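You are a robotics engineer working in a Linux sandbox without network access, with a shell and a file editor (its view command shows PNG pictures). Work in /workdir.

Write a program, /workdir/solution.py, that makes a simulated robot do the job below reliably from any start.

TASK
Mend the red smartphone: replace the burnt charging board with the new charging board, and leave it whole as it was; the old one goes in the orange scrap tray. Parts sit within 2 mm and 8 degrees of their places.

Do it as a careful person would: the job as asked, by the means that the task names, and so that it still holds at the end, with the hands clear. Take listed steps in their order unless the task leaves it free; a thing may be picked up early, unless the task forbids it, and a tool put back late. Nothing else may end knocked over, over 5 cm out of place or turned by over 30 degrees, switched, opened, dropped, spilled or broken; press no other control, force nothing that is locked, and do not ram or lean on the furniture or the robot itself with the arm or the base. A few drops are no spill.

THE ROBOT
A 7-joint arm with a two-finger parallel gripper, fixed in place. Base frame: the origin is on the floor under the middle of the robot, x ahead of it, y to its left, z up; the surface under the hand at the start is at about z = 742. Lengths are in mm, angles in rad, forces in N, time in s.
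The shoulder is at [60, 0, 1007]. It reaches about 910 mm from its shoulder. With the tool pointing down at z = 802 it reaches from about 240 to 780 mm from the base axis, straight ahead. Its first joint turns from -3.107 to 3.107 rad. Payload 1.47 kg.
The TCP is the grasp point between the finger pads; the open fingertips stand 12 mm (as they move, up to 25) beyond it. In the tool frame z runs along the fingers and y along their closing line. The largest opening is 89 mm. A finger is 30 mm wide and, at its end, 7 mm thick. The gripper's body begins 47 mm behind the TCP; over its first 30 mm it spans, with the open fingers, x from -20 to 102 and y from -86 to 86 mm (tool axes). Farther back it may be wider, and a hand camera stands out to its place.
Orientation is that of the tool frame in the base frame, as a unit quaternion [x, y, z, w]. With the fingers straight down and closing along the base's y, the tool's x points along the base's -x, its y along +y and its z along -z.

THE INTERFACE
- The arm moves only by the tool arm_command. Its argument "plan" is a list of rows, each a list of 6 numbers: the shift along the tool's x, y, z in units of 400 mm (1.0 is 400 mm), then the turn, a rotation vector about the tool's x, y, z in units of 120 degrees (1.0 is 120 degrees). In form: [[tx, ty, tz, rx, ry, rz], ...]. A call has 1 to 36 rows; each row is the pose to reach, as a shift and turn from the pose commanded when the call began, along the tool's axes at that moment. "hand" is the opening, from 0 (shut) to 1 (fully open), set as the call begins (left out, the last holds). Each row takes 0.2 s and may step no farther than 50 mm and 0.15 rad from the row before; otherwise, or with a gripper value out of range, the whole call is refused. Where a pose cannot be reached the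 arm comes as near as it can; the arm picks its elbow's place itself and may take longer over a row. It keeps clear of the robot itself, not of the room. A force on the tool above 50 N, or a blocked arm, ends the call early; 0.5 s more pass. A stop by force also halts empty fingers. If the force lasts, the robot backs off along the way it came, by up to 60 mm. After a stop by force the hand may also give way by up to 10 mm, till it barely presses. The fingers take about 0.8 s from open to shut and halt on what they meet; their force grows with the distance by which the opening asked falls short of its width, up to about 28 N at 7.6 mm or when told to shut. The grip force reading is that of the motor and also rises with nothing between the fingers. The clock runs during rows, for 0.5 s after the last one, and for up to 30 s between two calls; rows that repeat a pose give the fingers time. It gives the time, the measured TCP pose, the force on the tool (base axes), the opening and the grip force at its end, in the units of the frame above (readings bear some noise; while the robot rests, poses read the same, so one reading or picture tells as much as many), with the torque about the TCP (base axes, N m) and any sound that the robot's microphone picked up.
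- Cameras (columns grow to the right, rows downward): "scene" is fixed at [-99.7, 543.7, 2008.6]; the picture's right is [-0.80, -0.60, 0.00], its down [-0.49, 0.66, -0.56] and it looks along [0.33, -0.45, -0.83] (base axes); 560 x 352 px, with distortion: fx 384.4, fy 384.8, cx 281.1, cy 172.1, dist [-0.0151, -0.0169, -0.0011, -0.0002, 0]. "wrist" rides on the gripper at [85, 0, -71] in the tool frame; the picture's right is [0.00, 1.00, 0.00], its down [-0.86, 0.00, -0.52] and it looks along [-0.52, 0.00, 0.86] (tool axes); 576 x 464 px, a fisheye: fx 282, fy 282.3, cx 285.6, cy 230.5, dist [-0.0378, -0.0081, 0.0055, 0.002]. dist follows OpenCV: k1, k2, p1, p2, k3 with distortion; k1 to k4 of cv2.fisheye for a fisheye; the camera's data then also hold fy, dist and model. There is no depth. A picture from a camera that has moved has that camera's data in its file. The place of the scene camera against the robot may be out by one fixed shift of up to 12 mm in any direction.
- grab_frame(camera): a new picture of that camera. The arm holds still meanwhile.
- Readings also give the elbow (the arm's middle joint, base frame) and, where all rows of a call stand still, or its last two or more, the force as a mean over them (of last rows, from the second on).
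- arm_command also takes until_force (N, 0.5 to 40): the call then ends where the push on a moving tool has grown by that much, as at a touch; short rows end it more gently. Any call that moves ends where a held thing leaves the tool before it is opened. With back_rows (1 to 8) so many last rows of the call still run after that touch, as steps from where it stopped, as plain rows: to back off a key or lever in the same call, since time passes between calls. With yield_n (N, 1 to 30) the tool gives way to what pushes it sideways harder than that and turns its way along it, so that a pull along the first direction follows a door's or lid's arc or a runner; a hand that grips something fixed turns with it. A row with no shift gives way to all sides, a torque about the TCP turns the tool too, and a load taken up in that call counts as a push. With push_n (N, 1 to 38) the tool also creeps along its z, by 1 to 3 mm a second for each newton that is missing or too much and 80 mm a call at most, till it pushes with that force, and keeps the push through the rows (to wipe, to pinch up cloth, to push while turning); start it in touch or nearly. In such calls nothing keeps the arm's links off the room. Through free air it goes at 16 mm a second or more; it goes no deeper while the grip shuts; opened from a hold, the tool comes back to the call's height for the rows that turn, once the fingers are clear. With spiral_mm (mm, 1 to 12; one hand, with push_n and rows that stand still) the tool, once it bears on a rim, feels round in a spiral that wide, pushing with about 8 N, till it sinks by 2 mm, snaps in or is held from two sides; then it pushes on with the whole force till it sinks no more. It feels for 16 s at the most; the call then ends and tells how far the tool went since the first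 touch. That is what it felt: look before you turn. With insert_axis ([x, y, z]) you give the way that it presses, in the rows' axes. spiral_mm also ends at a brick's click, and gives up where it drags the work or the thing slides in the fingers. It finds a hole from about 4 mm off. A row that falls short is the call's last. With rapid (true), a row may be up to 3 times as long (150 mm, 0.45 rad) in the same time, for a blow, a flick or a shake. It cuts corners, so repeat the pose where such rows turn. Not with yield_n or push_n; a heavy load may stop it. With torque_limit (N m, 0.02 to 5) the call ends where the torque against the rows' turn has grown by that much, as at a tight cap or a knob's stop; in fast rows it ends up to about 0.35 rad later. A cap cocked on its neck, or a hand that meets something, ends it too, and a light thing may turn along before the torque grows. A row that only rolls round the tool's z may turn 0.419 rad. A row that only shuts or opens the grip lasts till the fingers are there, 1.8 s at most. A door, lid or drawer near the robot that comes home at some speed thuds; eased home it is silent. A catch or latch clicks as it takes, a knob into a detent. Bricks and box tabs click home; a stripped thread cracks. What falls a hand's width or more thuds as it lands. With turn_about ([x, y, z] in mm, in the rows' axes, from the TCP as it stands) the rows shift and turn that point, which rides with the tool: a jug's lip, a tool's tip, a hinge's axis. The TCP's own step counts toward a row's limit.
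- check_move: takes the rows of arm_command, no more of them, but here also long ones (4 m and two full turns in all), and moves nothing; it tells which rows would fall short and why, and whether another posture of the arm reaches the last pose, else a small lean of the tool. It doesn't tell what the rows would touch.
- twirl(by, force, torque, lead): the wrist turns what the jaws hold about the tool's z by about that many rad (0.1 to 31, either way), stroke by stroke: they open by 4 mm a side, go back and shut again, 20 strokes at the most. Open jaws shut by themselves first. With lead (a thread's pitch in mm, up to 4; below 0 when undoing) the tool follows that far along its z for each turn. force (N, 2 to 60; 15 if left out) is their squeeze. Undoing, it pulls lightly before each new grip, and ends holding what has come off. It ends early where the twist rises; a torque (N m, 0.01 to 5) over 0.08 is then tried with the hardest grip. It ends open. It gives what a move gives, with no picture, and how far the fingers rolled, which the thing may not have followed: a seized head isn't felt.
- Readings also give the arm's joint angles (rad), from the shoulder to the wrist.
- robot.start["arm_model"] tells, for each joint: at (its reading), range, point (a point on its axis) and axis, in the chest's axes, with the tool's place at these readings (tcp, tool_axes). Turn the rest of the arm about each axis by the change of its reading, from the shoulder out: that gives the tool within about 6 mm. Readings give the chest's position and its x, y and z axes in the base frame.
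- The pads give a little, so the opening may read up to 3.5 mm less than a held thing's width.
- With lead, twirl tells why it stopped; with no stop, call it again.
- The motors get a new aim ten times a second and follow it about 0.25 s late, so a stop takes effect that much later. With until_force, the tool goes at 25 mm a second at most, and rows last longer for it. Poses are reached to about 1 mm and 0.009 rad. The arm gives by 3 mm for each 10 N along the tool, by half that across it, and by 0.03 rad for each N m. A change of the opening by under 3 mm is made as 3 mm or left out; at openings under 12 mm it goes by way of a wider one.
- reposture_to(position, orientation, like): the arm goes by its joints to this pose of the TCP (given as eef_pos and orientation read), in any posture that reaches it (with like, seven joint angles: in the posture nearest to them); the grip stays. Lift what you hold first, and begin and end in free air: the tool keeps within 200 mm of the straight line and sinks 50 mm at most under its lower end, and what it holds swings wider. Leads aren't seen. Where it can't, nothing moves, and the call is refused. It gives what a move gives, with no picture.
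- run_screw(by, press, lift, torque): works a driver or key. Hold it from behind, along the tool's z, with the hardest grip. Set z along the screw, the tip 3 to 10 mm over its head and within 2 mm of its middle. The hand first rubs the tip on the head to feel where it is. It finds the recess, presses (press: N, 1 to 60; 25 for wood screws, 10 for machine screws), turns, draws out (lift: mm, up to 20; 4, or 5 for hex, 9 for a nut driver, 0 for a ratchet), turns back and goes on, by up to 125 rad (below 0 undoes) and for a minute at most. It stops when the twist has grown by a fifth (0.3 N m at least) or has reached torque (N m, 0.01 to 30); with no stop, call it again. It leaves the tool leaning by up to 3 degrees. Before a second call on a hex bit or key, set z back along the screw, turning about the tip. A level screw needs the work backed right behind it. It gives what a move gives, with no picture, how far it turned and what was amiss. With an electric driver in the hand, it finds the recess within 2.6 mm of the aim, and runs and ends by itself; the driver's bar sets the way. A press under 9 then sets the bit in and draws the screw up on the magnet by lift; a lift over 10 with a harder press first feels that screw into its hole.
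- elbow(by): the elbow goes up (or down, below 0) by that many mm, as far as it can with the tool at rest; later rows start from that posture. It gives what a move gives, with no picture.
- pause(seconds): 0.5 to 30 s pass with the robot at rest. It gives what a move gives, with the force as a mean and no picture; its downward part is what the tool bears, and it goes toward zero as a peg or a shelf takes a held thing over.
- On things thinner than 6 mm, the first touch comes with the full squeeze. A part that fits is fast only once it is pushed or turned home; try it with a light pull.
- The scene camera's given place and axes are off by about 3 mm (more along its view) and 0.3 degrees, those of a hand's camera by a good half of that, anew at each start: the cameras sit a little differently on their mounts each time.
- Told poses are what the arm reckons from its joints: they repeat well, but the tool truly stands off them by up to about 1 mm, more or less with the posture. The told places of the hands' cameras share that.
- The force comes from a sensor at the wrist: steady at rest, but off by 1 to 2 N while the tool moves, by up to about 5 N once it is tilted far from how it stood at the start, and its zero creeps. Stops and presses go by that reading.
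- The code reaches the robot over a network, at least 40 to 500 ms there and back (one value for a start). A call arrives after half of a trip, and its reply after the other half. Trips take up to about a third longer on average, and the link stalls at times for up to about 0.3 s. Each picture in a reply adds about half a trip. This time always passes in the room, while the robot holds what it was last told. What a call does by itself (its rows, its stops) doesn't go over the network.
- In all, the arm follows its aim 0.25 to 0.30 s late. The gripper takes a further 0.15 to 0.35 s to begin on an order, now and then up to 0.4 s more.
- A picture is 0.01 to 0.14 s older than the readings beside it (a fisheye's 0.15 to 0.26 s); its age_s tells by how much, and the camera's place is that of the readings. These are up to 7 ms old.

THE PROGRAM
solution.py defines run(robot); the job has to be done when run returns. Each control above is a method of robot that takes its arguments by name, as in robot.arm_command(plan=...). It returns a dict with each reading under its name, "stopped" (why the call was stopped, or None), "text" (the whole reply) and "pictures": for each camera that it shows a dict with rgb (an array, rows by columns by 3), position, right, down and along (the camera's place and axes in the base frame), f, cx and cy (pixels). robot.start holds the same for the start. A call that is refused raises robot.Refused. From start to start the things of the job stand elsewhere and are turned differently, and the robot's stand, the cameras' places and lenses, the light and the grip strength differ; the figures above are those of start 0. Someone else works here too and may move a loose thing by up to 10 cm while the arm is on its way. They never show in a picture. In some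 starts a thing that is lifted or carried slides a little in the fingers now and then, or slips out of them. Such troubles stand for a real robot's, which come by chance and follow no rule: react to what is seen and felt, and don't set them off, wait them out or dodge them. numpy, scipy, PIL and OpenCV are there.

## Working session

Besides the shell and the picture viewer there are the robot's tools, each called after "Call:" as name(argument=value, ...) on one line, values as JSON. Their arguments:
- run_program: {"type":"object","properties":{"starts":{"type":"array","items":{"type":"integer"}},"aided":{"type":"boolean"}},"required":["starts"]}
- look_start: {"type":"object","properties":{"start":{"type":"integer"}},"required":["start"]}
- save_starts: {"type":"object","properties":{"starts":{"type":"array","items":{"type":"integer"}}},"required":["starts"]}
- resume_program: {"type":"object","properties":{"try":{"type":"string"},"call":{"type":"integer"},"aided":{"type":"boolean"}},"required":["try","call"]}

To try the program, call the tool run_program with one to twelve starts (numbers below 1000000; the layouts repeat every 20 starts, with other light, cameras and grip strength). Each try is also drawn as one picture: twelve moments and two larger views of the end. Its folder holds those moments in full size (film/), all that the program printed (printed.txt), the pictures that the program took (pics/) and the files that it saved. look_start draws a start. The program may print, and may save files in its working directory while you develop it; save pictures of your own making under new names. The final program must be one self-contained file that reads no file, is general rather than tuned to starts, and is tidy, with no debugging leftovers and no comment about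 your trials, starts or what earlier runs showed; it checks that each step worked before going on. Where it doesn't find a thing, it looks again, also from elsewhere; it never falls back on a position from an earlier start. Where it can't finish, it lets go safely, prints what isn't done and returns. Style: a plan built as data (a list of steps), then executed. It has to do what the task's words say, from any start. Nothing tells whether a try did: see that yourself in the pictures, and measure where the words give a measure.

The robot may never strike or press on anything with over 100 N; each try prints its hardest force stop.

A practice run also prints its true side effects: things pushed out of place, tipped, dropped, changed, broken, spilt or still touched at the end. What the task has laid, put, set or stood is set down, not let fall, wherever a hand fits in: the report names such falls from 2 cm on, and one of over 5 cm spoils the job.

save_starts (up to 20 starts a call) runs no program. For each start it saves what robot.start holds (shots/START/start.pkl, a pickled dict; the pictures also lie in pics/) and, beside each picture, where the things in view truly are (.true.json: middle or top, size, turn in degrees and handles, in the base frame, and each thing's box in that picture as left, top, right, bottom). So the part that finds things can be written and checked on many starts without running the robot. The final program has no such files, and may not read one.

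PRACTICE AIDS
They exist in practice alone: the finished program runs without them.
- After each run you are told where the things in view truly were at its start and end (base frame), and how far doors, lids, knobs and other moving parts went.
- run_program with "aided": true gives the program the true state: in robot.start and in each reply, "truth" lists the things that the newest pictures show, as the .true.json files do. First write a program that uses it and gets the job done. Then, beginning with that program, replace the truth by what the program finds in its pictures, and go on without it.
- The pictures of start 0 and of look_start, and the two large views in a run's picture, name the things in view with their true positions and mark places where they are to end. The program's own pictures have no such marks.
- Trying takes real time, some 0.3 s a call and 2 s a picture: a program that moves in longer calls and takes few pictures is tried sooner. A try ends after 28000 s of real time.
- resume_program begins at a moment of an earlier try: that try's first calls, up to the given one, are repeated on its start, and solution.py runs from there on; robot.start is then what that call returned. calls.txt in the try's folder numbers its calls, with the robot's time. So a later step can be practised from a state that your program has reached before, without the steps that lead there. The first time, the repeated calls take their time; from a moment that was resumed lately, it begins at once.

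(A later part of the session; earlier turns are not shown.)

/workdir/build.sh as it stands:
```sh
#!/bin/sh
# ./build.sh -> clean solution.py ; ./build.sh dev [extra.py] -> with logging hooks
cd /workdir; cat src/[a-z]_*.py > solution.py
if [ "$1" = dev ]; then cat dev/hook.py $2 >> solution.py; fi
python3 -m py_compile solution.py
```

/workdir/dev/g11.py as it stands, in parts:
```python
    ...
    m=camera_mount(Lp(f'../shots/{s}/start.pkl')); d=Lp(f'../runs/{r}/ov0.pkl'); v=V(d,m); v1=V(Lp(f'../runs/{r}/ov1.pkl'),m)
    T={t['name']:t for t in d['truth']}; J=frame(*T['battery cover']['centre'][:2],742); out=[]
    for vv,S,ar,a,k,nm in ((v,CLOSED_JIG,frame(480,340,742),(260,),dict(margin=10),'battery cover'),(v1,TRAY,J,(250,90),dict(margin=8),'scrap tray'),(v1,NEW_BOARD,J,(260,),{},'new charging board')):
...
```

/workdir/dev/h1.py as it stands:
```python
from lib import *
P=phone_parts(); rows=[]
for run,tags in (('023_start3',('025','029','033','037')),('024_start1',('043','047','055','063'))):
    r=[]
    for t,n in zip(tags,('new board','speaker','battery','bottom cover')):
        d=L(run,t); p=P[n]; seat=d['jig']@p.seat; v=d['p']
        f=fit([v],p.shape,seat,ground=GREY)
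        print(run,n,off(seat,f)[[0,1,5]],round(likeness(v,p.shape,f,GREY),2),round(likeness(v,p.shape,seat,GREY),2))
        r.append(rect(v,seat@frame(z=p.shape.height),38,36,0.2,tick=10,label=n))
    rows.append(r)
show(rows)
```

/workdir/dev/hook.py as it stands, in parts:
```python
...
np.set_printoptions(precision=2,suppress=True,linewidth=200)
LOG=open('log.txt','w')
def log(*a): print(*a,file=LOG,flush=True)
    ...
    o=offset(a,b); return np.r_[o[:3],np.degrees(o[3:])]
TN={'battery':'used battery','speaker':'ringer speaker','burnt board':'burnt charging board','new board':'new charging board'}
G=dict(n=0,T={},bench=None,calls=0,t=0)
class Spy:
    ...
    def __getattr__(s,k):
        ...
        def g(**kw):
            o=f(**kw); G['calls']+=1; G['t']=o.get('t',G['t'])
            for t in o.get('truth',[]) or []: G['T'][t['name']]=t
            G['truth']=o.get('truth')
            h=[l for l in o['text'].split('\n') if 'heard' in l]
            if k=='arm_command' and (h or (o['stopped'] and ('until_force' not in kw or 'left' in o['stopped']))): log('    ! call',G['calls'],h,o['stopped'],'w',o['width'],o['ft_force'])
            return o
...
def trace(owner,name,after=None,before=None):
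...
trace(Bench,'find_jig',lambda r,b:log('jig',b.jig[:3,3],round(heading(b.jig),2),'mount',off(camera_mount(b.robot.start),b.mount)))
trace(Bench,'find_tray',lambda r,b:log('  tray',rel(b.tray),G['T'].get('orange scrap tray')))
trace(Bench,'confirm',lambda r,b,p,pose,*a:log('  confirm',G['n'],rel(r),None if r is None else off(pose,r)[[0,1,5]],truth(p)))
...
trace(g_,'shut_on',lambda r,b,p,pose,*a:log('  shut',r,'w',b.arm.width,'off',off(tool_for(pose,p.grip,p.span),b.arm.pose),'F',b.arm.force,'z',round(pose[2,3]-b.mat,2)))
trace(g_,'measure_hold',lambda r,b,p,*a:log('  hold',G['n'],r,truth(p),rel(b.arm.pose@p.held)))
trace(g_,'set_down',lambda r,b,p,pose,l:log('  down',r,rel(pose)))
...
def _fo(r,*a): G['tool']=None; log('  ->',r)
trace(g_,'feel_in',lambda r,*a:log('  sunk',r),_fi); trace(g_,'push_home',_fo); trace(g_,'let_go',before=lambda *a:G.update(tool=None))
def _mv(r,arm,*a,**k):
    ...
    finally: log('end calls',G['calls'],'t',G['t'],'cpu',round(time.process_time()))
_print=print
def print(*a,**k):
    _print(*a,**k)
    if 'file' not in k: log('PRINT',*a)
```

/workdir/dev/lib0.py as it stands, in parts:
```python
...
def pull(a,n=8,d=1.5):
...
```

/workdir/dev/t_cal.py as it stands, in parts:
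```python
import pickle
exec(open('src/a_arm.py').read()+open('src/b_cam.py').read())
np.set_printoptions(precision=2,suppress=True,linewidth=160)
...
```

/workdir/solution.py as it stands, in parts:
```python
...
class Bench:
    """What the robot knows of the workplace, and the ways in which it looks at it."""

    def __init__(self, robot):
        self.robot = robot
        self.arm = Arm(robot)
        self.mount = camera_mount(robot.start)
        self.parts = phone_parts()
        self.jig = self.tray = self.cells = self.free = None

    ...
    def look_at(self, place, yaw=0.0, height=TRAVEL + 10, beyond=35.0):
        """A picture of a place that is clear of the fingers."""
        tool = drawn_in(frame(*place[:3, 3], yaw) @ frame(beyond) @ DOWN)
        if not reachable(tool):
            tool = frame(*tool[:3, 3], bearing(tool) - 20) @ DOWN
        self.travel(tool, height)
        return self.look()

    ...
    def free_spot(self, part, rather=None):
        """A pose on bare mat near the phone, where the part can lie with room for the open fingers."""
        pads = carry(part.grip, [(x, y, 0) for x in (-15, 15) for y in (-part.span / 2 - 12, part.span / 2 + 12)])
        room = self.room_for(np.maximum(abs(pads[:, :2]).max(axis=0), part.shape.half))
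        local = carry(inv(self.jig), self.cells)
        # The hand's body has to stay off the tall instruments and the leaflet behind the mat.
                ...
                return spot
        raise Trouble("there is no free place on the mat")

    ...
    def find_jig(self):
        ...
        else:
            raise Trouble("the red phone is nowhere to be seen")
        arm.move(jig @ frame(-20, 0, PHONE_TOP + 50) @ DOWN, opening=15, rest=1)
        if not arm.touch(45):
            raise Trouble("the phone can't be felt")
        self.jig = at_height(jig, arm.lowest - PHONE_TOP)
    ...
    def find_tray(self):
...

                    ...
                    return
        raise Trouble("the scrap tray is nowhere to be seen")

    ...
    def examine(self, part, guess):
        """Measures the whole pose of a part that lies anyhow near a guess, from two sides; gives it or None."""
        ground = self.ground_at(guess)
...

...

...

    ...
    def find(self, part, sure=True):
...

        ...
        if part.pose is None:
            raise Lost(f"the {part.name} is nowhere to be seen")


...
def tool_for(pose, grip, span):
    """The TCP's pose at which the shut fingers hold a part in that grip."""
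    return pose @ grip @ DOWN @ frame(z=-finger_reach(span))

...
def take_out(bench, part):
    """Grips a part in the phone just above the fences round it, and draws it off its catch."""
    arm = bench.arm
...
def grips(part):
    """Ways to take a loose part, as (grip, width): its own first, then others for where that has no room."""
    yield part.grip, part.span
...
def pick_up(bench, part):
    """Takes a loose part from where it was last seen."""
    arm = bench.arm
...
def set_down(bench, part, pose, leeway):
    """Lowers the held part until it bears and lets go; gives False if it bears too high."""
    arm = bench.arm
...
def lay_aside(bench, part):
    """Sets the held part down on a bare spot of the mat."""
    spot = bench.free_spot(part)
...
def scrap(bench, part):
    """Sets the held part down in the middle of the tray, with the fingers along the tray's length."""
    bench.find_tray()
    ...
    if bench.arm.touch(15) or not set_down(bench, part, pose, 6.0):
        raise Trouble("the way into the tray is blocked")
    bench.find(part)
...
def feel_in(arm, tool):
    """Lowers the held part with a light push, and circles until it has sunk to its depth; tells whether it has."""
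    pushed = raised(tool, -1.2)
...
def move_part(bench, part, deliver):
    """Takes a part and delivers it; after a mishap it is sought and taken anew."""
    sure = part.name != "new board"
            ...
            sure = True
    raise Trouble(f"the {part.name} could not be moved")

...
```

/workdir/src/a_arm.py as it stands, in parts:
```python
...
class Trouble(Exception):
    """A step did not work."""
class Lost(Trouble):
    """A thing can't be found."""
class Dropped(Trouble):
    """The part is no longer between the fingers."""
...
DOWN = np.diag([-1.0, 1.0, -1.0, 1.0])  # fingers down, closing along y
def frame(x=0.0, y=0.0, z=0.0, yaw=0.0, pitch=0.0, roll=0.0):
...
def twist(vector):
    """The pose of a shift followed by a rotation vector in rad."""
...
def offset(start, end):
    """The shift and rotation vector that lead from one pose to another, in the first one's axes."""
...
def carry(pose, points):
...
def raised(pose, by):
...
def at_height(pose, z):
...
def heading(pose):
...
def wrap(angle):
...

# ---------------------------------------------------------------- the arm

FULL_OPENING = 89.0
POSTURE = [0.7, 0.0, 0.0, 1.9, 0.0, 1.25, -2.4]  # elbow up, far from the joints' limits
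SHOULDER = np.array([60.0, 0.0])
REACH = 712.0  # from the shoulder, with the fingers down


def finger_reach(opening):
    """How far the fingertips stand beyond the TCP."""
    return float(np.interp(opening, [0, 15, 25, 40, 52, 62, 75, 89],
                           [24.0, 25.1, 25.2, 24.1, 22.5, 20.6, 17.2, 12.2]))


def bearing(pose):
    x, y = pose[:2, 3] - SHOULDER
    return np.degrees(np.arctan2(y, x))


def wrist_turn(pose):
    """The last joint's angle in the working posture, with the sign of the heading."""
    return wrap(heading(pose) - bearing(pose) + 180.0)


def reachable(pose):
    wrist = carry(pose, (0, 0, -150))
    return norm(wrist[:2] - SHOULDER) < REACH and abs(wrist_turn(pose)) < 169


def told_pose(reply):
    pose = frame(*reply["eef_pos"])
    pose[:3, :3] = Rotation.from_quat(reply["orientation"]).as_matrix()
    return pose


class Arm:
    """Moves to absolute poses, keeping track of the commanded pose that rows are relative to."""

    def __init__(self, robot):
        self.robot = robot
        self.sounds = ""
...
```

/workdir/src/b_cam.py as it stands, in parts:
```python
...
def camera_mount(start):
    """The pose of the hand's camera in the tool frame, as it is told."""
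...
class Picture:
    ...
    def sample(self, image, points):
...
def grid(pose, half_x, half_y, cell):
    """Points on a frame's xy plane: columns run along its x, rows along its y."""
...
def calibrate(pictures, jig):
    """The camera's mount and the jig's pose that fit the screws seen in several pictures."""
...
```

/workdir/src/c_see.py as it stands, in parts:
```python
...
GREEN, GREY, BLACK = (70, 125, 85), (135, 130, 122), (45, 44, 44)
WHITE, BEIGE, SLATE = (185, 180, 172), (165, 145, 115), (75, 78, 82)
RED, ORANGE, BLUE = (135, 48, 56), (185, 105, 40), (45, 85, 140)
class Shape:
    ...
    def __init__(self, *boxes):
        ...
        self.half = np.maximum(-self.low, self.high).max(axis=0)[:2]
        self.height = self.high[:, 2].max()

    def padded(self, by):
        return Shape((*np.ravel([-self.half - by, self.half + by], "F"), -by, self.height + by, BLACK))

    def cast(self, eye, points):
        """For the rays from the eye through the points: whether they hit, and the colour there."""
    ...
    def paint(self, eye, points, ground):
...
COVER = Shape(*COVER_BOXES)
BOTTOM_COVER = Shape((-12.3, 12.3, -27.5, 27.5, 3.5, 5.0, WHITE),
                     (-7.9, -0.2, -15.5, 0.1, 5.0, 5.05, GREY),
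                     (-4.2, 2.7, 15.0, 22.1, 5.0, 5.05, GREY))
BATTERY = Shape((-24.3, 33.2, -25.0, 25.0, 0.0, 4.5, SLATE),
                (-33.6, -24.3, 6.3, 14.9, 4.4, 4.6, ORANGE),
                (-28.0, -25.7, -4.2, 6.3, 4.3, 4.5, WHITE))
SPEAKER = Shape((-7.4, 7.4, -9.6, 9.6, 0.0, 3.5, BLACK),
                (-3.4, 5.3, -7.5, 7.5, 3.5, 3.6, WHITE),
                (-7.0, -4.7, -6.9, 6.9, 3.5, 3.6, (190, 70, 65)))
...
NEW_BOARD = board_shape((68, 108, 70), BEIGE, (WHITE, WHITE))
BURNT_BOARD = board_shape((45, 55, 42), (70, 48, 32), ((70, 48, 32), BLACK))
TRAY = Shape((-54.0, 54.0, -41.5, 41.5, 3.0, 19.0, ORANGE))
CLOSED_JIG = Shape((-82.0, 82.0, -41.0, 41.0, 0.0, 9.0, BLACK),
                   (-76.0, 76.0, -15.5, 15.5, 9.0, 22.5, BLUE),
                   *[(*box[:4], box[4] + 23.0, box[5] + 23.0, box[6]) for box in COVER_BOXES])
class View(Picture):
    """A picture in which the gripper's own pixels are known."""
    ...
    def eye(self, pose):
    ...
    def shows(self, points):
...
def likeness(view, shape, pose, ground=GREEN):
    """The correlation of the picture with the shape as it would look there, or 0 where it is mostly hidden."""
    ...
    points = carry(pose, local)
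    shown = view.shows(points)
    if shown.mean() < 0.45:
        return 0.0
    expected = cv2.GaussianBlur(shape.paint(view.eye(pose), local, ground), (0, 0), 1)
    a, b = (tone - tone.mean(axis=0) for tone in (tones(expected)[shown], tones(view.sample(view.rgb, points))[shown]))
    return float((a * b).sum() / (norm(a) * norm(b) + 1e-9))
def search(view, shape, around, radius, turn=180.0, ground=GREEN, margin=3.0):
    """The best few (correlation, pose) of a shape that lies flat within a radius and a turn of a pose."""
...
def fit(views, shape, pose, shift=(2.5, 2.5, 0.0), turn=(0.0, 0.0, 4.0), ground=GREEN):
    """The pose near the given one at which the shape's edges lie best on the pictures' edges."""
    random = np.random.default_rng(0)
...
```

View /workdir/view/a.png

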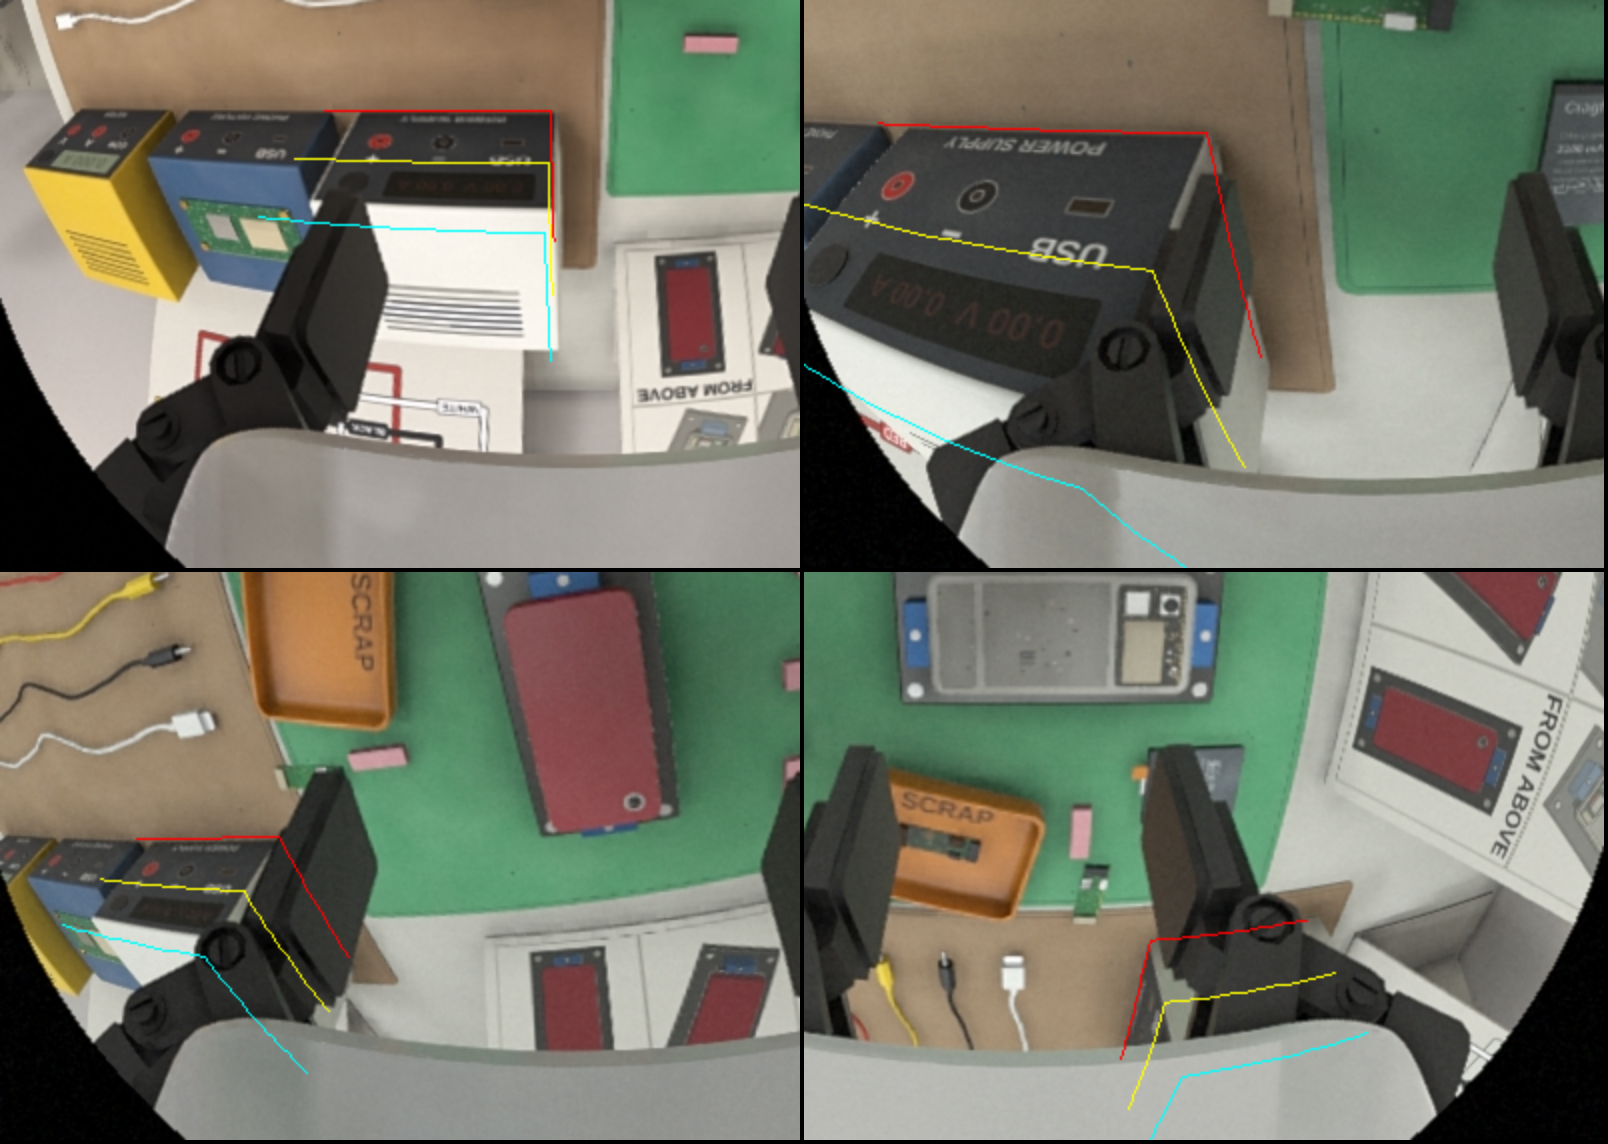

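```bash
cd /workdir && python3 - <<'E'
s=open('src/a_arm.py').read()
i=s.index("# ---------------------------------------------------------------- the arm")
s=s[:i]+'''# ---------------------------------------------------------------- the arm

FULL_OPENING = 89.0
POSTURE = [0.7, 0.0, 0.0, 1.9, 0.0, 1.25, -2.4]  # elbow up, far from the joints' limits
SHOULDER = np.array([60.0, 0.0, 1007.0])


def finger_reach(opening):
    """How far the fingertips stand beyond the TCP."""
    return float(np.interp(opening, [0, 15, 25, 40, 52, 62, 75, 89],
                           [24.0, 25.1, 25.2, 24.1, 22.5, 20.6, 17.2, 12.2]))


def bearing(pose):
    x, y, _ = pose[:3, 3] - SHOULDER
    return np.degrees(np.arctan2(y, x))


def wrist_turn(pose):
    """The last joint's angle in the working posture, with the sign of the heading."""
    return wrap(heading(pose) - bearing(pose) + 180.0)


def overreach(pose):
    """By how much a pose with the fingers about down lies beyond the stretched arm."""
    x, y, z = carry(pose, (0, 0, -270)) - SHOULDER
    return np.hypot(x, y) - 76 - np.sqrt(636 ** 2 - z ** 2)


def reachable(pose):
    return overreach(pose) < 0 and abs(wrist_turn(pose)) < 169


def drawn_in(pose):
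    """The pose, brought toward the robot as far as its reach asks."""
    way = np.radians(bearing(pose))
    back = max(0.0, overreach(pose) + 8)
    return frame(-back * np.cos(way), -back * np.sin(way)) @ pose


def told_pose(reply):
    pose = frame(*reply["eef_pos"])
    pose[:3, :3] = Rotation.from_quat(reply["orientation"]).as_matrix()
    return pose


class Arm:
    """Moves to absolute poses, keeping track of the commanded pose that rows are relative to."""

    def __init__(self, robot):
        self.robot = robot
        self.sounds = ""
        self.load = None  # the width of what the fingers hold
        self._read(robot.start)
        self.aim = self.pose

    def _read(self, reply):
        self.pose = told_pose(reply)
        self.force = np.array(reply.get("mean force", reply["ft_force"]), float)
        self.width = reply["width"]
        self.stopped = reply["stopped"] or ""
        self.sounds += " ".join(line for line in reply["text"].split("\\n") if "heard" in line)

    def _call(self, control, **arguments):
        try:
            self._read(control(**arguments))
        except self.robot.Refused as refusal:
            raise Trouble(f"a move was refused: {refusal}")

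    @property
    def lowest(self):
        """The height of the fingertips' lowest corner."""
        return carry(self.pose, [(x, 0, finger_reach(self.width)) for x in (-15, 15)])[:, 2].min()

    def _path(self, goals, step):
        """Poses no farther apart than a row allows; the heading keeps within the wrist's range."""
        path, here = [], self.aim
        for goal in goals:
            turn = wrist_turn(goal) + bearing(goal) - wrist_turn(here) - bearing(here)
            lean = offset(frame(yaw=turn) @ here, goal)[3:]
            shift = goal[:3, 3] - here[:3, 3]
            count = int(max(norm(shift) / step, (abs(np.radians(turn)) + norm(lean)) / 0.14)) + 1
            for share in np.arange(1, count + 1) / count:
                pose = frame(yaw=share * turn) @ here @ twist(np.r_[0, 0, 0, share * lean])
                pose[:3, 3] = here[:3, 3] + share * shift
                path.append(pose)
            here = goal
        return path

    def _send(self, path, **options):
        start = self.aim
        scale = [400.0] * 3 + [np.radians(120.0)] * 3
        self._call(self.robot.arm_command, plan=[(offset(start, pose) / scale).tolist() for pose in path], **options)
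        self.aim = path[-1]
        error = offset(self.aim, self.pose)
        short = norm(error[:3]) > 3.0 + norm(self.force) or norm(error[3:]) > 0.05 + 0.003 * norm(self.force)
        if "as was asked" in self.stopped:
            way = offset(start, self.aim)
            self.aim = start @ twist(way * (offset(start, self.pose)[:3] @ way[:3]) / (way[:3] @ way[:3]))
        elif self.stopped or short:
            self.aim = self.pose
        elif norm(self.force) < 1.5 and norm(error[:3]) < 1.5:
            self.aim = self.aim @ twist(0.25 * error)
        if self.load is not None and ("left the tool" in self.stopped or self.width < self.load - 2.5):
            self.load = None
            raise Dropped("it slipped out of the fingers")
        if "passed its limit" in self.stopped or "blocked" in self.stopped:
            raise Trouble("the arm was stopped by something in its way")
        if short and not self.stopped:
            raise Trouble("a pose is out of reach")

    def move(self, *goals, step=40.0, rest=0, opening=None, **options):
        """Goes through the poses in straight lines, or up to a touch where until_force is given."""
        path = self._path(goals, step)
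        path += path[-1:] * rest
        if opening is not None:
            options["hand"] = float(np.clip(opening / FULL_OPENING, 0.0, 1.0))
        while path:
            turned = [abs(wrist_turn(pose) - wrist_turn(self.aim)) for pose in path[:36]]
            count = int(np.sum(np.maximum.accumulate(turned) < 120))
            self._send(path[:count], **options)
            path = path[count:]
            if "as was asked" in self.stopped:
                return
            if self.stopped:
                path = self._path(goals[-1:], step)

    def settle(self, goal, sideways=0.5, upright=0.3):
        """Goes to a pose, and hops up and back until it has landed close to it."""
        self.move(goal, step=4)
        for _ in range(5):
            miss = self.pose[:3, 3] - goal[:3, 3]
            if norm(miss[:2]) < sideways and abs(miss[2]) < upright:
                return
            self.move(raised(goal, 2.0), goal)

    def touch(self, depth):
        """Sinks by that much at most, until it bears lightly on something; tells whether it does."""
        idle, lowest = self.force[2], self.aim[2, 3] - depth
        for _ in range(12):
            if self.aim[2, 3] < lowest + 0.5:
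                break
            self.move(at_height(self.aim, lowest), step=1.5, until_force=2.5)
            if self.stopped:
                self.move(raised(self.aim, -1.6), rest=2)
                if self.force[2] - idle > 1.3 or self.pose[2, 3] - self.aim[2, 3] > 1.1:
                    return True
        return False

    def ease(self):
        """Stays where it is and stops pushing."""
        self.move(at_height(self.aim, self.pose[2, 3]), step=3, rest=1)

    def jaws(self, opening):
        self.load = None
        self._send([self.aim] * 6, hand=float(np.clip(opening / FULL_OPENING, 0.0, 1.0)))

    def reposture(self, goal):
        turn = Rotation.from_matrix(goal[:3, :3]).as_quat()
        self._call(self.robot.reposture_to, position=goal[:3, 3].tolist(), orientation=turn.tolist(), like=POSTURE)
        self.aim = self.pose
'''
open('src/a_arm.py','w').write(s)

s=open('src/c_see.py').read()
s=s.replace('''        self.height = self.high[:, 2].max()

    def padded''','''        self.height = self.high[:, 2].max()
        self.corners = np.array([(x, y, 0) for x in (-1, 1) for y in (-1, 1)]) * np.r_[self.half, 0]

    def padded''')
s=s.replace('''                (-28.0, -25.7, -4.2, 6.3, 4.3, 4.5, WHITE))''','''                (-28.0, -25.7, -4.2, 6.3, 4.3, 4.5, WHITE),
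                (-18.0, -9.5, 9.5, 18.5, 4.5, 4.55, GREY))''')
s=s.replace('''    shown = view.shows(points)
    if shown.mean() < 0.45:
        return 0.0
    expected = cv2.GaussianBlur(shape.paint(view.eye(pose), local, ground), (0, 0), 1)
''','''    hit, colour = shape.cast(view.eye(pose), local)
    near = cv2.distanceTransform(np.uint8(~hit), cv2.DIST_L2, 3) * cell < 2.5
    shown = view.shows(points) & near
    if shown.sum() < 0.45 * near.sum():
        return 0.0
    expected = cv2.GaussianBlur(np.where(hit[..., None], colour, ground), (0, 0), 1)
''')
open('src/c_see.py','w').write(s)
E
cat > src/d_bench.py <<'E'


# ---------------------------------------------------------------- the things of the job

@dataclass
class Part:
    name: str
    shape: Shape
    seat: np.ndarray  # its pose in the jig's frame
    grip: np.ndarray  # the middle of the fingertips' edges, in its own frame
    span: float  # its width between the fingers
    snaps: bool = False
    seated: bool = True
    pose: np.ndarray = None  # where it was last seen or left
    held: np.ndarray = None  # its pose in the tool frame while it is in the hand
    square: bool = False  # it is held just as its seat needs it

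    @property
    def room(self):
        """Half the size of the place that it needs together with the open fingers."""
        pads = carry(self.grip, [(x, y, 0) for x in (-15, 15) for y in (-self.span / 2 - 12, self.span / 2 + 12)])
        return np.maximum(abs(pads[:, :2]).max(axis=0), self.shape.half)


def phone_parts():
    board_seat, board_grip = frame(-49.0, 0.0, 23.3), frame(z=1.4)
    # The speaker is taken with a lean, so that the fingers clear the board's sockets.
    speaker_grip = frame(0.0, 5.9, 2.0, yaw=-90.0, pitch=7.0)
    parts = [Part("battery cover", COVER, frame(0.0, 0.0, 23.0), frame(z=1.7), 60.0, snaps=True),
             Part("bottom cover", BOTTOM_COVER, frame(-46.6, 0.0, 25.0), frame(z=0.7), 54.7, snaps=True),
             Part("battery", BATTERY, frame(-12.0, 0.0, 23.3), frame(4.0, 0.0, 1.4), 50.0),
             Part("speaker", SPEAKER, frame(-50.0, -7.0, 25.0), speaker_grip, 14.8, snaps=True),
             Part("burnt board", BURNT_BOARD, board_seat, board_grip, 50.0),
             Part("new board", NEW_BOARD, board_seat, board_grip, 50.0, seated=False)]
    return {part.name: part for part in parts}


TABLE_Z = 742.0  # roughly; the true height is felt on the phone
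PHONE_TOP, FENCE_TOP, TRAY_FLOOR = 31.4, 24.7, 4.0  # above the mat
CLEARANCE = 38.0  # things are carried that high: over the phone, yet low enough for a slip to do no harm
LOOKOUTS = [(440, 340), (480, 100), (220, 500), (440, -200), (200, -450)]
OVERVIEWS = [(-20, -140, -90), (-60, 0, -20), (-40, 70, -90), (30, 40, -20), (-90, -110, -45)]
SCREW_VIEWS = [(-70, 0, 68, 0), (-10, 0, 108, 0), (-50, 0, 70, -90), (-10, -20, 108, -90), (-30, 0, 108, -180),
               (-50, 0, 66, 0)]
MAP_HALF, MAP_CELL = np.array([210.0, 270.0]), 2.0


def level(pose, z=None):
    return frame(pose[0, 3], pose[1, 3], pose[2, 3] if z is None else z, heading(pose))


def lean(pose):
    return np.degrees(np.arccos(np.clip(pose[2, 2], -1.0, 1.0)))


def within(pose, other, half):
    """Whether a pose lies in a rectangle of that half size round another."""
    return bool(np.all(abs(offset(other, pose)[:2]) < half))


class Bench:
    """What the robot knows of the workplace, and the ways in which it looks at it."""

    def __init__(self, robot):
        self.robot = robot
        self.arm = Arm(robot)
        self.mount = camera_mount(robot.start)
        self.parts = phone_parts()
        self.jig = self.tray = self.cells = self.free = None

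    @property
    def mat(self):
        return self.jig[2, 3]

    @property
    def in_hand(self):
        return next((part for part in self.parts.values() if part.held is not None), None)

    def lying(self, but):
        """The other parts that lie about loose."""
        return [part for part in self.parts.values() if part is not but and part.pose is not None and not part.seated]

    # ---- getting about

    def clear(self, tool):
        """Whether the hand keeps off the tall instruments beside the mat and the leaflet behind it."""
        local = inv(self.jig) @ tool
        hand = grid(local @ frame(z=25), 16, 64, 8), grid(local @ frame(41, 0, -47), 63, 90, 9)
        x, y, z = np.vstack([points.reshape(-1, 3) for points in hand]).T
        return not np.any((x > 168 + 0.3 * z) | ((x > 65) & (y < -219) & (z < 108)))

    def either_way(self, tool):
        """The tool's pose or its half turn, which grips alike, or None; the camera keeps to the robot's side."""
        poses = sorted((tool, tool @ frame(yaw=180)), key=lambda pose: abs(wrap(heading(pose) + 40)))
        return next((pose for pose in poses if reachable(pose) and self.clear(pose)), None)

    def travel(self, goal, height=0.0, opening=None):
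        """Rises, then goes over to above a pose: to that height above the mat, or as low as is safe."""
        arm, part = self.arm, self.in_hand
        hang = max(26.0, carry(part.held, part.shape.corners)[:, 2].max() if part else 0.0)
        low = self.mat + CLEARANCE + hang
        if arm.aim[2, 3] < low - 1:
            arm.move(at_height(arm.aim, low), step=12)
        arm.move(drawn_in(at_height(goal, max(low, self.mat + height))), step=22 if part else 40, rest=1,
                 opening=opening)

    def look(self, pose=None):
        if pose is not None:
            self.arm.move(drawn_in(pose), rest=1)
        data = self.robot.grab_frame(camera="wrist")["pictures"]["wrist"]
        view = View(data, self.arm.pose, self.mount, self.arm.width)
        if self.free is not None:
            self.note_free_mat(view)
        return view

    def look_at(self, place, yaw=0.0, beyond=35.0, height=75.0):
        """A picture of a place that is clear of the fingers."""
        yaw = yaw if abs(wrist_turn(frame(*place[:3, 3], yaw))) < 160 else bearing(place) - 25
        tool = frame(*place[:2, 3], self.mat + 64, yaw) @ frame(beyond) @ DOWN
        while not self.clear(tool):
            tool[:2, 3] += 0.1 * (self.jig[:2, 3] - tool[:2, 3])
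        self.travel(tool, 0.0 if self.in_hand else height)
        return self.look()

    def overviews(self):
        """Pictures of the mat, one after the other, each from elsewhere; a held part is kept low."""
        height, pitch = (0.0, 0.0) if self.in_hand else (180.0, 12.0)
        for x, y, yaw in OVERVIEWS:
            self.travel(self.jig @ frame(x, y, 0.0, yaw, pitch) @ DOWN, height)
            yield self.look()

    # ---- free places on the mat

    def note_free_mat(self, view):
        ray = self.cells - view.pose[:3, 3]
        shown = view.shows(self.cells) & (norm(ray[..., :2], axis=-1) < -1.1 * ray[..., 2])
        part = self.in_hand
        if part:
            pose = view.tool @ part.held
            shown &= ~part.shape.padded(5).cast(view.eye(pose), carry(inv(pose), self.cells))[0]
        red, green, blue = np.moveaxis(view.sample(cv2.blur(view.rgb, (2, 2)), self.cells), -1, 0)
        self.free[shown] = (green > 1.15 * np.maximum(red, blue))[shown]

    def room_for(self, part):
        """For each cell of the mat, how much bare mat would be left round the part and the fingers."""
        free = cv2.medianBlur(np.uint8(self.free), 3)
        for other in self.lying(but=part):
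            free[np.all(abs(carry(inv(other.pose), self.cells)[..., :2]) < other.room, axis=-1)] = 0
        kernel = np.ones(2 * np.int32(part.room[::-1] / MAP_CELL) + 1, np.uint8)
        return cv2.distanceTransform(cv2.erode(free, kernel, borderValue=0), cv2.DIST_L2, 5) * MAP_CELL

    def free_spot(self, part, rather=None):
        """A pose on bare mat near the phone, where the part can lie with room for the open fingers."""
        room = self.room_for(part)
        cost = norm(carry(inv(self.jig), self.cells) - (-40, 0, 0), axis=-1) - 6 * np.minimum(room, 26)
        if rather is not None:
            cost[(norm(self.cells - rather[:3, 3], axis=-1) < 1) & (room >= 6)] = -np.inf
        for index in np.argsort(np.where(room >= 4, cost, np.inf), axis=None)[:np.sum(room >= 4)]:
            spot = frame(*self.cells.reshape(-1, 3)[index], heading(self.jig))
            tool = raised(spot @ part.grip @ DOWN, 22)
            if reachable(tool) and overreach(tool) < -25 and self.clear(tool):
                return spot
        raise Trouble("there is no free place on the mat")

    # ---- finding the phone and the tray

    def sight_jig(self):
        """The rough pose of the jig, in which the phone's top points away from the robot, and pictures of it."""
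        for index, (x, y) in enumerate(LOOKOUTS):
            lookout = frame(x, y, TABLE_Z + 270, min(0.0, bearing(frame(x, y)) - 25), 15) @ DOWN
            if index == 0:
                self.arm.reposture(lookout)
            far = self.look(lookout)
            score, jig = search(far, CLOSED_JIG, frame(x + 40, y, TABLE_Z), 260, 85, margin=10)[0]
            if score > 0.6:
                near = self.look(frame(*jig[:3, 3]) @ frame(-50, 0, 190, -10, 10) @ DOWN)
                score, jig = search(near, CLOSED_JIG, jig, 30, 20, margin=10)[0]
                if score > 0.65:
                    return jig, [far, near]
        raise Lost("the red phone is nowhere to be seen")

    def find_jig(self):
        """Finds the closed phone, feels its height and calibrates the camera on the jig's screws."""
        arm = self.arm
        jig, overviews = self.sight_jig()
        arm.move(jig @ frame(-20, 0, PHONE_TOP + 50) @ DOWN, opening=15, rest=1)
        if not arm.touch(45):
            raise Trouble("the phone can't be felt")
        self.jig = at_height(jig, arm.lowest - PHONE_TOP)
        self.travel(arm.aim, 80, opening=FULL_OPENING)
        views = [self.look(self.jig @ frame(*pose) @ DOWN) for pose in SCREW_VIEWS]
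        self.mount, self.jig = calibrate(views, fit(views, CLOSED_JIG, self.jig, (5, 5, 0), (0, 0, 4)))
        self.cells = grid(self.jig, *MAP_HALF, MAP_CELL)
        self.free = np.zeros(self.cells.shape[:2], bool)
        for view in overviews:
            view.mount = self.mount
            self.note_free_mat(view)

    def find_tray(self):
        """Looks for the tray from close by, and all over the mat if it is not where it was."""
        def guesses():
            if self.tray is not None:
                yield self.tray
            for view in self.overviews():
                score, pose = search(view, TRAY, self.jig, 250, 90, margin=8)[0]
                if score > 0.6:
                    yield pose

        for pose in guesses():
            for radius in (110, 30):
                view = self.look_at(pose, beyond=50)
                last, (score, pose) = pose, search(view, TRAY, pose, radius, 90, margin=8)[0]
                if score < 0.6:
                    break
                if norm(offset(last, pose)[:3]) < 25:
                    self.tray = fit([view], TRAY, pose, (7, 7, 0), (0, 0, 6))
                    return
        raise Lost("the scrap tray is nowhere to be seen")

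    # ---- finding parts

    def in_tray(self, pose):
        return self.tray is not None and within(pose, self.tray, TRAY.half - 5)

    def ground_at(self, pose):
        return GREY if within(pose, self.jig, CLOSED_JIG.half) else ORANGE if self.in_tray(pose) else GREEN

    def in_seat(self, part, pose):
        miss = offset(self.jig @ part.seat, pose)
        return norm(miss[:2]) < 1.8 and abs(miss[2]) < 2.0 and norm(miss[3:]) < np.radians(5)

    def confirm(self, part, pose):
        """Looks whether the part lies flat about where it was left; gives its pose or None."""
        view = self.look_at(pose, heading(pose @ part.grip), beyond=10, height=0)
        ground = self.ground_at(pose)
        found = fit([view], part.shape, search(view, part.shape, pose, 8, 10, ground)[0][1], ground=ground)
        likely = likeness(view, part.shape, found, ground) > (0.5 if ground == GREY else 0.65)
        return found if likely and norm(offset(pose, found)[:3]) < 5 else None

    def examine(self, part, guess):
        """Measures the whole pose of a part that lies anyhow near a guess, from two sides; gives it or None."""
        ground = self.ground_at(guess)
        first = self.look_at(guess)
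        score, guess = search(first, part.shape, guess, 25, ground=ground)[0]
        if score < 0.4:
            return None
        views = [first, self.look_at(guess, -90)]
        ray = (first.pose[:3, 3] - guess[:3, 3]) / (first.pose[2, 3] - guess[2, 3])

        def merit(pose):
            return np.mean([likeness(view, part.shape, pose, ground) for view in views])

        starts = [frame(*(rise * ray)) @ guess for rise in np.arange(self.mat - guess[2, 3], 14, 2.0)]
        rough = sorted(starts, key=merit)[-3:]
        tilt = np.degrees(np.arctan2(7.0, part.shape.half[::-1]))
        pose = max((fit(views, part.shape, start, (2.5, 2.5, 2), (*tilt, 5), ground) for start in rough), key=merit)
        floor = self.mat + (TRAY_FLOOR if ground == ORANGE else 0.0)
        flat = fit(views, part.shape, level(pose, floor), ground=ground)
        pose = flat if merit(flat) > merit(pose) - 0.03 else pose
        pose = max((pose, pose @ frame(yaw=180)), key=merit)
        return pose if merit(pose) > 0.55 else None

    def sightings(self, part, view, around, radius):
        """Where a picture seems to show the part: on the mat, in the tray or on the phone; the likeliest first."""
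        found = search(view, part.shape, level(around, self.mat), radius)
        if part.pose is not None:
            found += search(view, part.shape, raised(self.tray, TRAY_FLOOR), 50, ground=ORANGE)
            found += [(score, pose)
                      for score, pose in search(view, part.shape, raised(self.jig, FENCE_TOP), 75, ground=GREY)
                      if within(pose, self.jig, (75, 32))]
        found = [(score, pose) for score, pose in found
                 if not any(within(pose, other.pose, 6) for other in self.lying(but=part))]
        return [pose for score, pose in sorted(found, key=lambda item: -item[0])[:2] if score > 0.46]

    def find(self, part):
        """Brings the pose of a part up to date; it is sought all over the mat if it has gone."""
        def attempts():
            if part.pose is not None:
                if lean(part.pose) < 1:
                    yield self.confirm(part, part.pose)
                for guess in self.sightings(part, self.look_at(part.pose, height=110), part.pose, 115):
                    yield self.examine(part, guess)
            for view in self.overviews():
                for guess in self.sightings(part, view, self.jig, 260):
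                    yield self.examine(part, guess)

        pose = next((pose for pose in attempts() if pose is not None), None)
        if pose is None:
            raise Lost(f"the {part.name} is nowhere to be seen")
        part.pose, part.seated = pose, self.in_seat(part, pose)
E
cat > src/e_job.py <<'E'


# ---------------------------------------------------------------- taking hold

def tool_for(pose, grip, span):
    """The TCP's pose at which the shut fingers hold a part in that grip."""
    return pose @ grip @ DOWN @ frame(z=-finger_reach(span))


def shut_on(bench, part, pose, span, slack=1.5):
    """Shuts the fingers with their full squeeze, and tells whether they hold something of the part's width."""
    arm = bench.arm
    arm.jaws(span - 9)
    if abs(arm.width - span) > slack:
        return False
    part.held, part.seated, arm.load = inv(arm.pose) @ pose, False, arm.width
    return True


def let_go(bench, part):
    arm = bench.arm
    part.pose, part.held = arm.pose @ part.held, None
    arm.jaws(arm.width + 7)
    arm.move(raised(arm.aim, 12), step=4)


def take_out(bench, part):
    """Grips a part in the phone just above the fences round it, and draws it off its catch."""
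    arm = bench.arm
    part.pose = bench.jig @ part.seat
    tool = tool_for(part.pose, part.grip, part.span)
    bench.travel(tool, opening=part.span + 8)
    arm.move(raised(tool, 8))
    rise = 0.0
    for _ in range(3):
        arm.settle(raised(tool, rise))
        if shut_on(bench, part, part.pose, part.span):
            part.square = False
            arm.move(raised(arm.aim, 15), step=1.5 if part.snaps else 3)
            return
        rise += 0.6 if arm.width > part.span else -0.5  # they met the fence, or they passed over the part
        arm.jaws(part.span + 8)
    raise Trouble("the fingers find no hold on it")


def grips(part):
    """Ways to take a loose part, as (grip, width): its own first, then others for where that has no room."""
    yield part.grip, part.span
    upright = frame(z=0.3, yaw=heading(part.grip))
    length = 2 * abs(upright[:2, 0]) @ part.shape.half
    for shift in (0, 9, -9):
        yield upright @ frame(shift), part.span
    if length < FULL_OPENING - 10:
        for shift in (12, -12, 0):
            yield upright @ frame(yaw=90) @ frame(shift), length


def pick_up(bench, part):
    """Takes a loose part from where it was last seen."""
    arm = bench.arm
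    flat = part.pose[2, 3] < bench.mat + TRAY_FLOOR + 0.3 and lean(part.pose) < 1
    floor = max(carry(part.pose, part.shape.corners)[:, 2].min(), bench.mat)
    for grip, span in grips(part):
        own = grip is part.grip
        tool = bench.either_way(tool_for(level(part.pose, floor), grip, span))
        if tool is None or (own and not flat):
            continue
        bench.travel(tool, floor - bench.mat + 45, opening=span + (5 if flat else 9))
        arm.move(raised(arm.aim, part.pose[2, 3] + part.shape.height + 5 - arm.lowest))
        touched = arm.touch(arm.lowest - floor + (3 if flat else 0))
        if arm.lowest > floor + (1.2 if flat else 2.2):
            continue
        pose = part.pose
        if flat:
            pose = at_height(pose, arm.lowest)
            arm.settle(raised(tool, arm.lowest - floor))
        elif touched:
            arm.move(raised(arm.aim, 2.5))
        if not shut_on(bench, part, pose, span, 1.5 if own else 4.0):
            raise Trouble("the fingers missed it")
        part.square = own
        arm.move(raised(arm.aim, 15), step=4)
        return
    raise Trouble("the fingers have no room round it")


# ---------------------------------------------------------------- setting down

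def set_down(bench, part, pose, leeway):
    """Lowers the held part until it bears and lets go; gives False if it bears too high."""
    arm = bench.arm
    tool = pose @ inv(part.held)
    arm.move(raised(tool, 10), step=15)
    arm.touch(16)
    if arm.pose[2, 3] > tool[2, 3] + leeway:
        return False
    arm.ease()
    let_go(bench, part)
    return True


def resting_pose(bench, part, place):
    """The pose at which the held part meets a place, with the lean that it has in the hand."""
    now = bench.arm.aim @ part.held
    pose = frame(yaw=heading(place) - heading(now)) @ now
    pose[:3, 3] = place[:3, 3] + (0, 0, pose[2, 3] - carry(pose, part.shape.corners)[:, 2].min())
    return pose


def lay_aside(bench, part):
    """Sets the held part down on a bare spot of the mat."""
    spot = bench.free_spot(part)
    for attempt in range(6):
        poses = [resting_pose(bench, part, spot @ frame(yaw=turn)) for turn in (0, -30, 180)]
        tools = [pose @ inv(part.held) for pose in poses]
        choice = int(np.argmax([reachable(tool) and bench.clear(tool) for tool in tools]))
        bench.travel(tools[choice])
        bench.look()
        chosen, spot = spot, bench.free_spot(part, rather=spot)
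        if np.allclose(chosen, spot):
            if set_down(bench, part, poses[choice], 3.0 + 2 * attempt):
                part.pose = level(part.pose, bench.mat)
                bench.find(part)
                return
            bench.free[norm(bench.cells - spot[:3, 3], axis=-1) < 25] = False
            spot = bench.free_spot(part)
    raise Trouble("it can't be set down")


def scrap(bench, part):
    """Sets the held part down in the middle of the tray, with the fingers along the tray's length."""
    arm = bench.arm
    bench.find_tray()
    tool = bench.either_way(raised(bench.tray @ frame(yaw=90) @ DOWN, 28))
    if tool is None:
        raise Trouble("the tray is out of reach")
    turn = heading(tool) - heading(arm.aim)
    pose = resting_pose(bench, part, frame(*tool[:2, 3], bench.mat + TRAY_FLOOR, heading(arm.aim @ part.held) + turn))
    bench.travel(pose @ inv(part.held))
    arm.move(raised(pose @ inv(part.held), 22))
    if arm.touch(12) or not set_down(bench, part, pose, 6.0):
        raise Trouble("the way into the tray is blocked")
    part.pose = level(part.pose, bench.mat + TRAY_FLOOR)
    if not is_scrapped(bench, part):
        raise Trouble("it is not in the tray")


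def is_scrapped(bench, part):
    bench.find_tray()
    bench.find(part)
    return bench.in_tray(part.pose)


# ---------------------------------------------------------------- putting back

def slide_in_hand(bench, part):
    """How far a picture shows the held part to have slid along the pads."""
    view = bench.look()
    seen = fit([view], part.shape, view.tool @ part.held, (3.5, 1.0, 0), (0, 0, 1), GREY)
    return offset(view.tool, seen)[0] - part.held[0, 3]


def feel_in(arm, tool):
    """Lowers the held part with a light push, and circles until it has sunk to its depth; tells whether it has."""
    pushed = raised(tool, -1.2)
    arm.move(pushed, step=1.5, rest=2)
    for radius in (0.9, 1.6):
        if arm.pose[2, 3] - tool[2, 3] < 0.75:
            break
        ring = [frame(radius * np.cos(turn), radius * np.sin(turn)) @ pushed for turn in np.arange(9) * np.pi / 4]
        arm.move(*ring, pushed, rest=2)
    return arm.pose[2, 3] - tool[2, 3] < 0.75


def holds_fast(arm):
    """Tries the held part with a light pull."""
    arm.ease()
    rest, idle = arm.aim, arm.force[2]
    arm.move(raised(rest, 2.0), rest=2)
    fast = idle - arm.force[2] > 1.5
    arm.move(rest, rest=1)
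    return fast


def push_home(arm, idle):
    """Pushes straight down, step by step, until the catch takes; tells whether it has."""
    for _ in range(30):
        push, height = arm.force - idle, arm.pose[2, 3]
        if "snap" in arm.sounds:
            return True
        if push[2] > 37:
            break
        arm.move(frame(0.15 * push[0], 0.15 * push[1], -2.0) @ arm.aim, rest=2)
        if "snap" not in arm.sounds and push[2] > 5 and height - arm.pose[2, 3] > 0.55 and holds_fast(arm):
            return True
    return holds_fast(arm)


def refit(bench, part):
    """Puts the held part into its seat; if that fails, the part is laid aside to be taken anew."""
    arm = bench.arm
    seat = bench.jig @ part.seat
    if part.square:
        # Shutting has centred the part between the fingers and turned it square to them.
        held = inv(tool_for(np.eye(4), part.grip, part.span))
        held = min((held, frame(yaw=180) @ held), key=lambda pose: norm(offset(pose, part.held)[3:]))
        held[[0, 2], 3] = part.held[[0, 2], 3]
        part.held, tool = held, seat @ inv(held)
        bench.travel(tool)
        arm.settle(raised(tool, 9), upright=0.6)
        if abs(slide_in_hand(bench, part)) < 1.2:
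            arm.sounds, idle = "", arm.force
            sunk = feel_in(arm, tool)
            if push_home(arm, idle) if part.snaps else sunk:
                arm.ease()
                let_go(bench, part)
                part.pose = seat
                bench.find(part)
                if part.seated:
                    return
                raise Trouble("it does not sit in its place")
            arm.move(raised(tool, 12), step=3)
    lay_aside(bench, part)
    raise Trouble("it has to be taken anew")


# ---------------------------------------------------------------- the job

def recover(bench, part):
    """After a mishap: gets the hand up and clear, and notes where a lost part should be sought."""
    arm = bench.arm
    if part.held is not None and arm.load is None:
        pose, seat = arm.pose @ part.held, bench.jig @ part.seat
        part.pose, part.held = seat if within(pose, seat, 4) else level(pose, bench.mat), None
    if part.held is None:
        part.seated = False
        arm.jaws(max(arm.width, part.span) + 8)
    bench.travel(arm.aim)


def move_part(bench, part, deliver):
    """Takes a part and delivers it; after a mishap it is sought and taken anew."""
    for _ in range(10):
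        try:
            if part.held is None and not part.seated:
                bench.find(part)
            if part.held is None:
                (take_out if part.seated else pick_up)(bench, part)
            deliver(bench, part)
            return
        except Lost:
            raise
        except Trouble as trouble:
            print(f"The {part.name}: {trouble}.")
            recover(bench, part)
    raise Trouble(f"the {part.name} could not be moved")


def survey(bench, new_board):
    bench.find_jig()
    bench.find(new_board)
    bench.find_tray()


def take_off(bench, part):
    move_part(bench, part, lay_aside)


def throw_out(bench, part):
    if part.seated or not is_scrapped(bench, part):
        move_part(bench, part, scrap)


def put_in(bench, part):
    move_part(bench, part, refit)


def stand_clear(bench):
    """Sets down what is still held, and raises the empty hand."""
    part = bench.in_hand
    if part:
        try:
            lay_aside(bench, part)
        except Trouble:
            bench.arm.touch(60)
    if bench.in_hand:
        let_go(bench, part)
    if bench.jig is not None:
        bench.travel(bench.arm.aim, 150)


PLAN = [(survey, "new board"),
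        (take_off, "battery cover"),
        (take_off, "bottom cover"),
        (take_off, "battery"),
        (take_off, "speaker"),
        (throw_out, "burnt board"),
        (put_in, "new board"),
        (put_in, "speaker"),
        (put_in, "battery"),
        (put_in, "bottom cover"),
        (put_in, "battery cover"),
        (throw_out, "burnt board")]  # does nothing while the board is still in the tray


def run(robot):
    bench = Bench(robot)
    for index, (action, name) in enumerate(PLAN):
        try:
            action(bench, bench.parts[name])
        except Trouble as trouble:
            left = "; ".join(f"{step.__name__.replace('_', ' ')}: {thing}" for step, thing in PLAN[index:])
            print(f"Stopped, since {trouble}. Not done: {left}.")
            break
    else:
        print("The phone is whole again with the new charging board, and the burnt one lies in the scrap tray.")
    try:
        stand_clear(bench)
    except Trouble as trouble:
        print(f"The hand could not be raised: {trouble}.")
E
python3 - <<'E'
s=open('/workdir/dev/hook.py').read()
s=s.replace("""            h=[l for""","""            if k!='grab_frame':
                b=G['bench']; fr=sys._getframe(1); nm=[]
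                while fr:
                    if fr.f_code.co_name not in('w','_call','_send','move','run','<module>'): nm.append(fr.f_code.co_name)
                    fr=fr.f_back
                pp=told_pose(o); q=pp[:3,3]-(b.jig[:3,3] if b and b.jig is not None else 0)
                _print(G['calls'],o['t'],'/'.join(nm[:2]),len(kw.get('plan',[])),q.round(1),round(heading(pp)),'F',o.get('mean force',o['ft_force']),'w',o['width'],(o['stopped'] or '')[:200],file=CL,flush=True)
            h=[l for""")
s=s.replace("LOG=open('log.txt','w')","LOG=open('log.txt','w'); CL=open('moves.txt','w'); _print=print").replace("_print=print\ndef print","def print")
s=s.replace("trace(g_,'measure_hold'","trace(g_,'slide_in_hand'").replace("log('  hold',G['n'],r,","log('  hold',G['n'],round(r,2),")
s=s.replace("trace(g_,'let_go',before","trace(g_,'holds_fast',lambda r,*a:log('  fast',r)); trace(g_,'lay_aside',before=lambda *a:G.update(tool=None)); trace(g_,'recover',before=lambda *a:G.update(tool=None)); trace(g_,'let_go',before")
s=s.replace("G['T'].get('orange scrap tray'))","G['T'].get('orange scrap tray',{}).get('top',0)-b.jig[:3,3].round())")
open('/workdir/dev/hook.py','w').write(s)
E
grep -rh "changed by as much" runs/*/printed.txt | head -1 | cut -c1-400; ./build.sh dev; cd dev; python3 h1.py
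```

```text
move [350 330 745] {'until_force': 2} -> t 8.5 p [349.6, 330.0, 754.2] rerr [ 0.    0.   -0.23] F [-0.7, -0.6, 0.9] T [0.04, -0.1, -0.01] w 88.9 g 0.0 stop stopped in row 12: the force on the tool changed by as much as was asked; the commanded pose now lies on the row's line, as far along as the tool got {}
023_start3 new board [ 0.24 -0.05  0.62] 0.86 0.85
023_start3 speaker [ 0.06  0.56 -1.38] 0.82 0.81
023_start3 battery [ 0.31  0.17 -0.22] 0.72 0.71
023_start3 bottom cover [ 0.28  0.18 -1.18] 0.85 0.83
024_start1 new board [0.52 0.37 0.72] 0.86 0.84
024_start1 speaker [0.48 0.02 0.64] 0.81 0.75
024_start1 battery [-0.   -0.08 -0.34] 0.66 0.66
024_start1 bottom cover [0.1  0.22 0.25] 0.87 0.87
```

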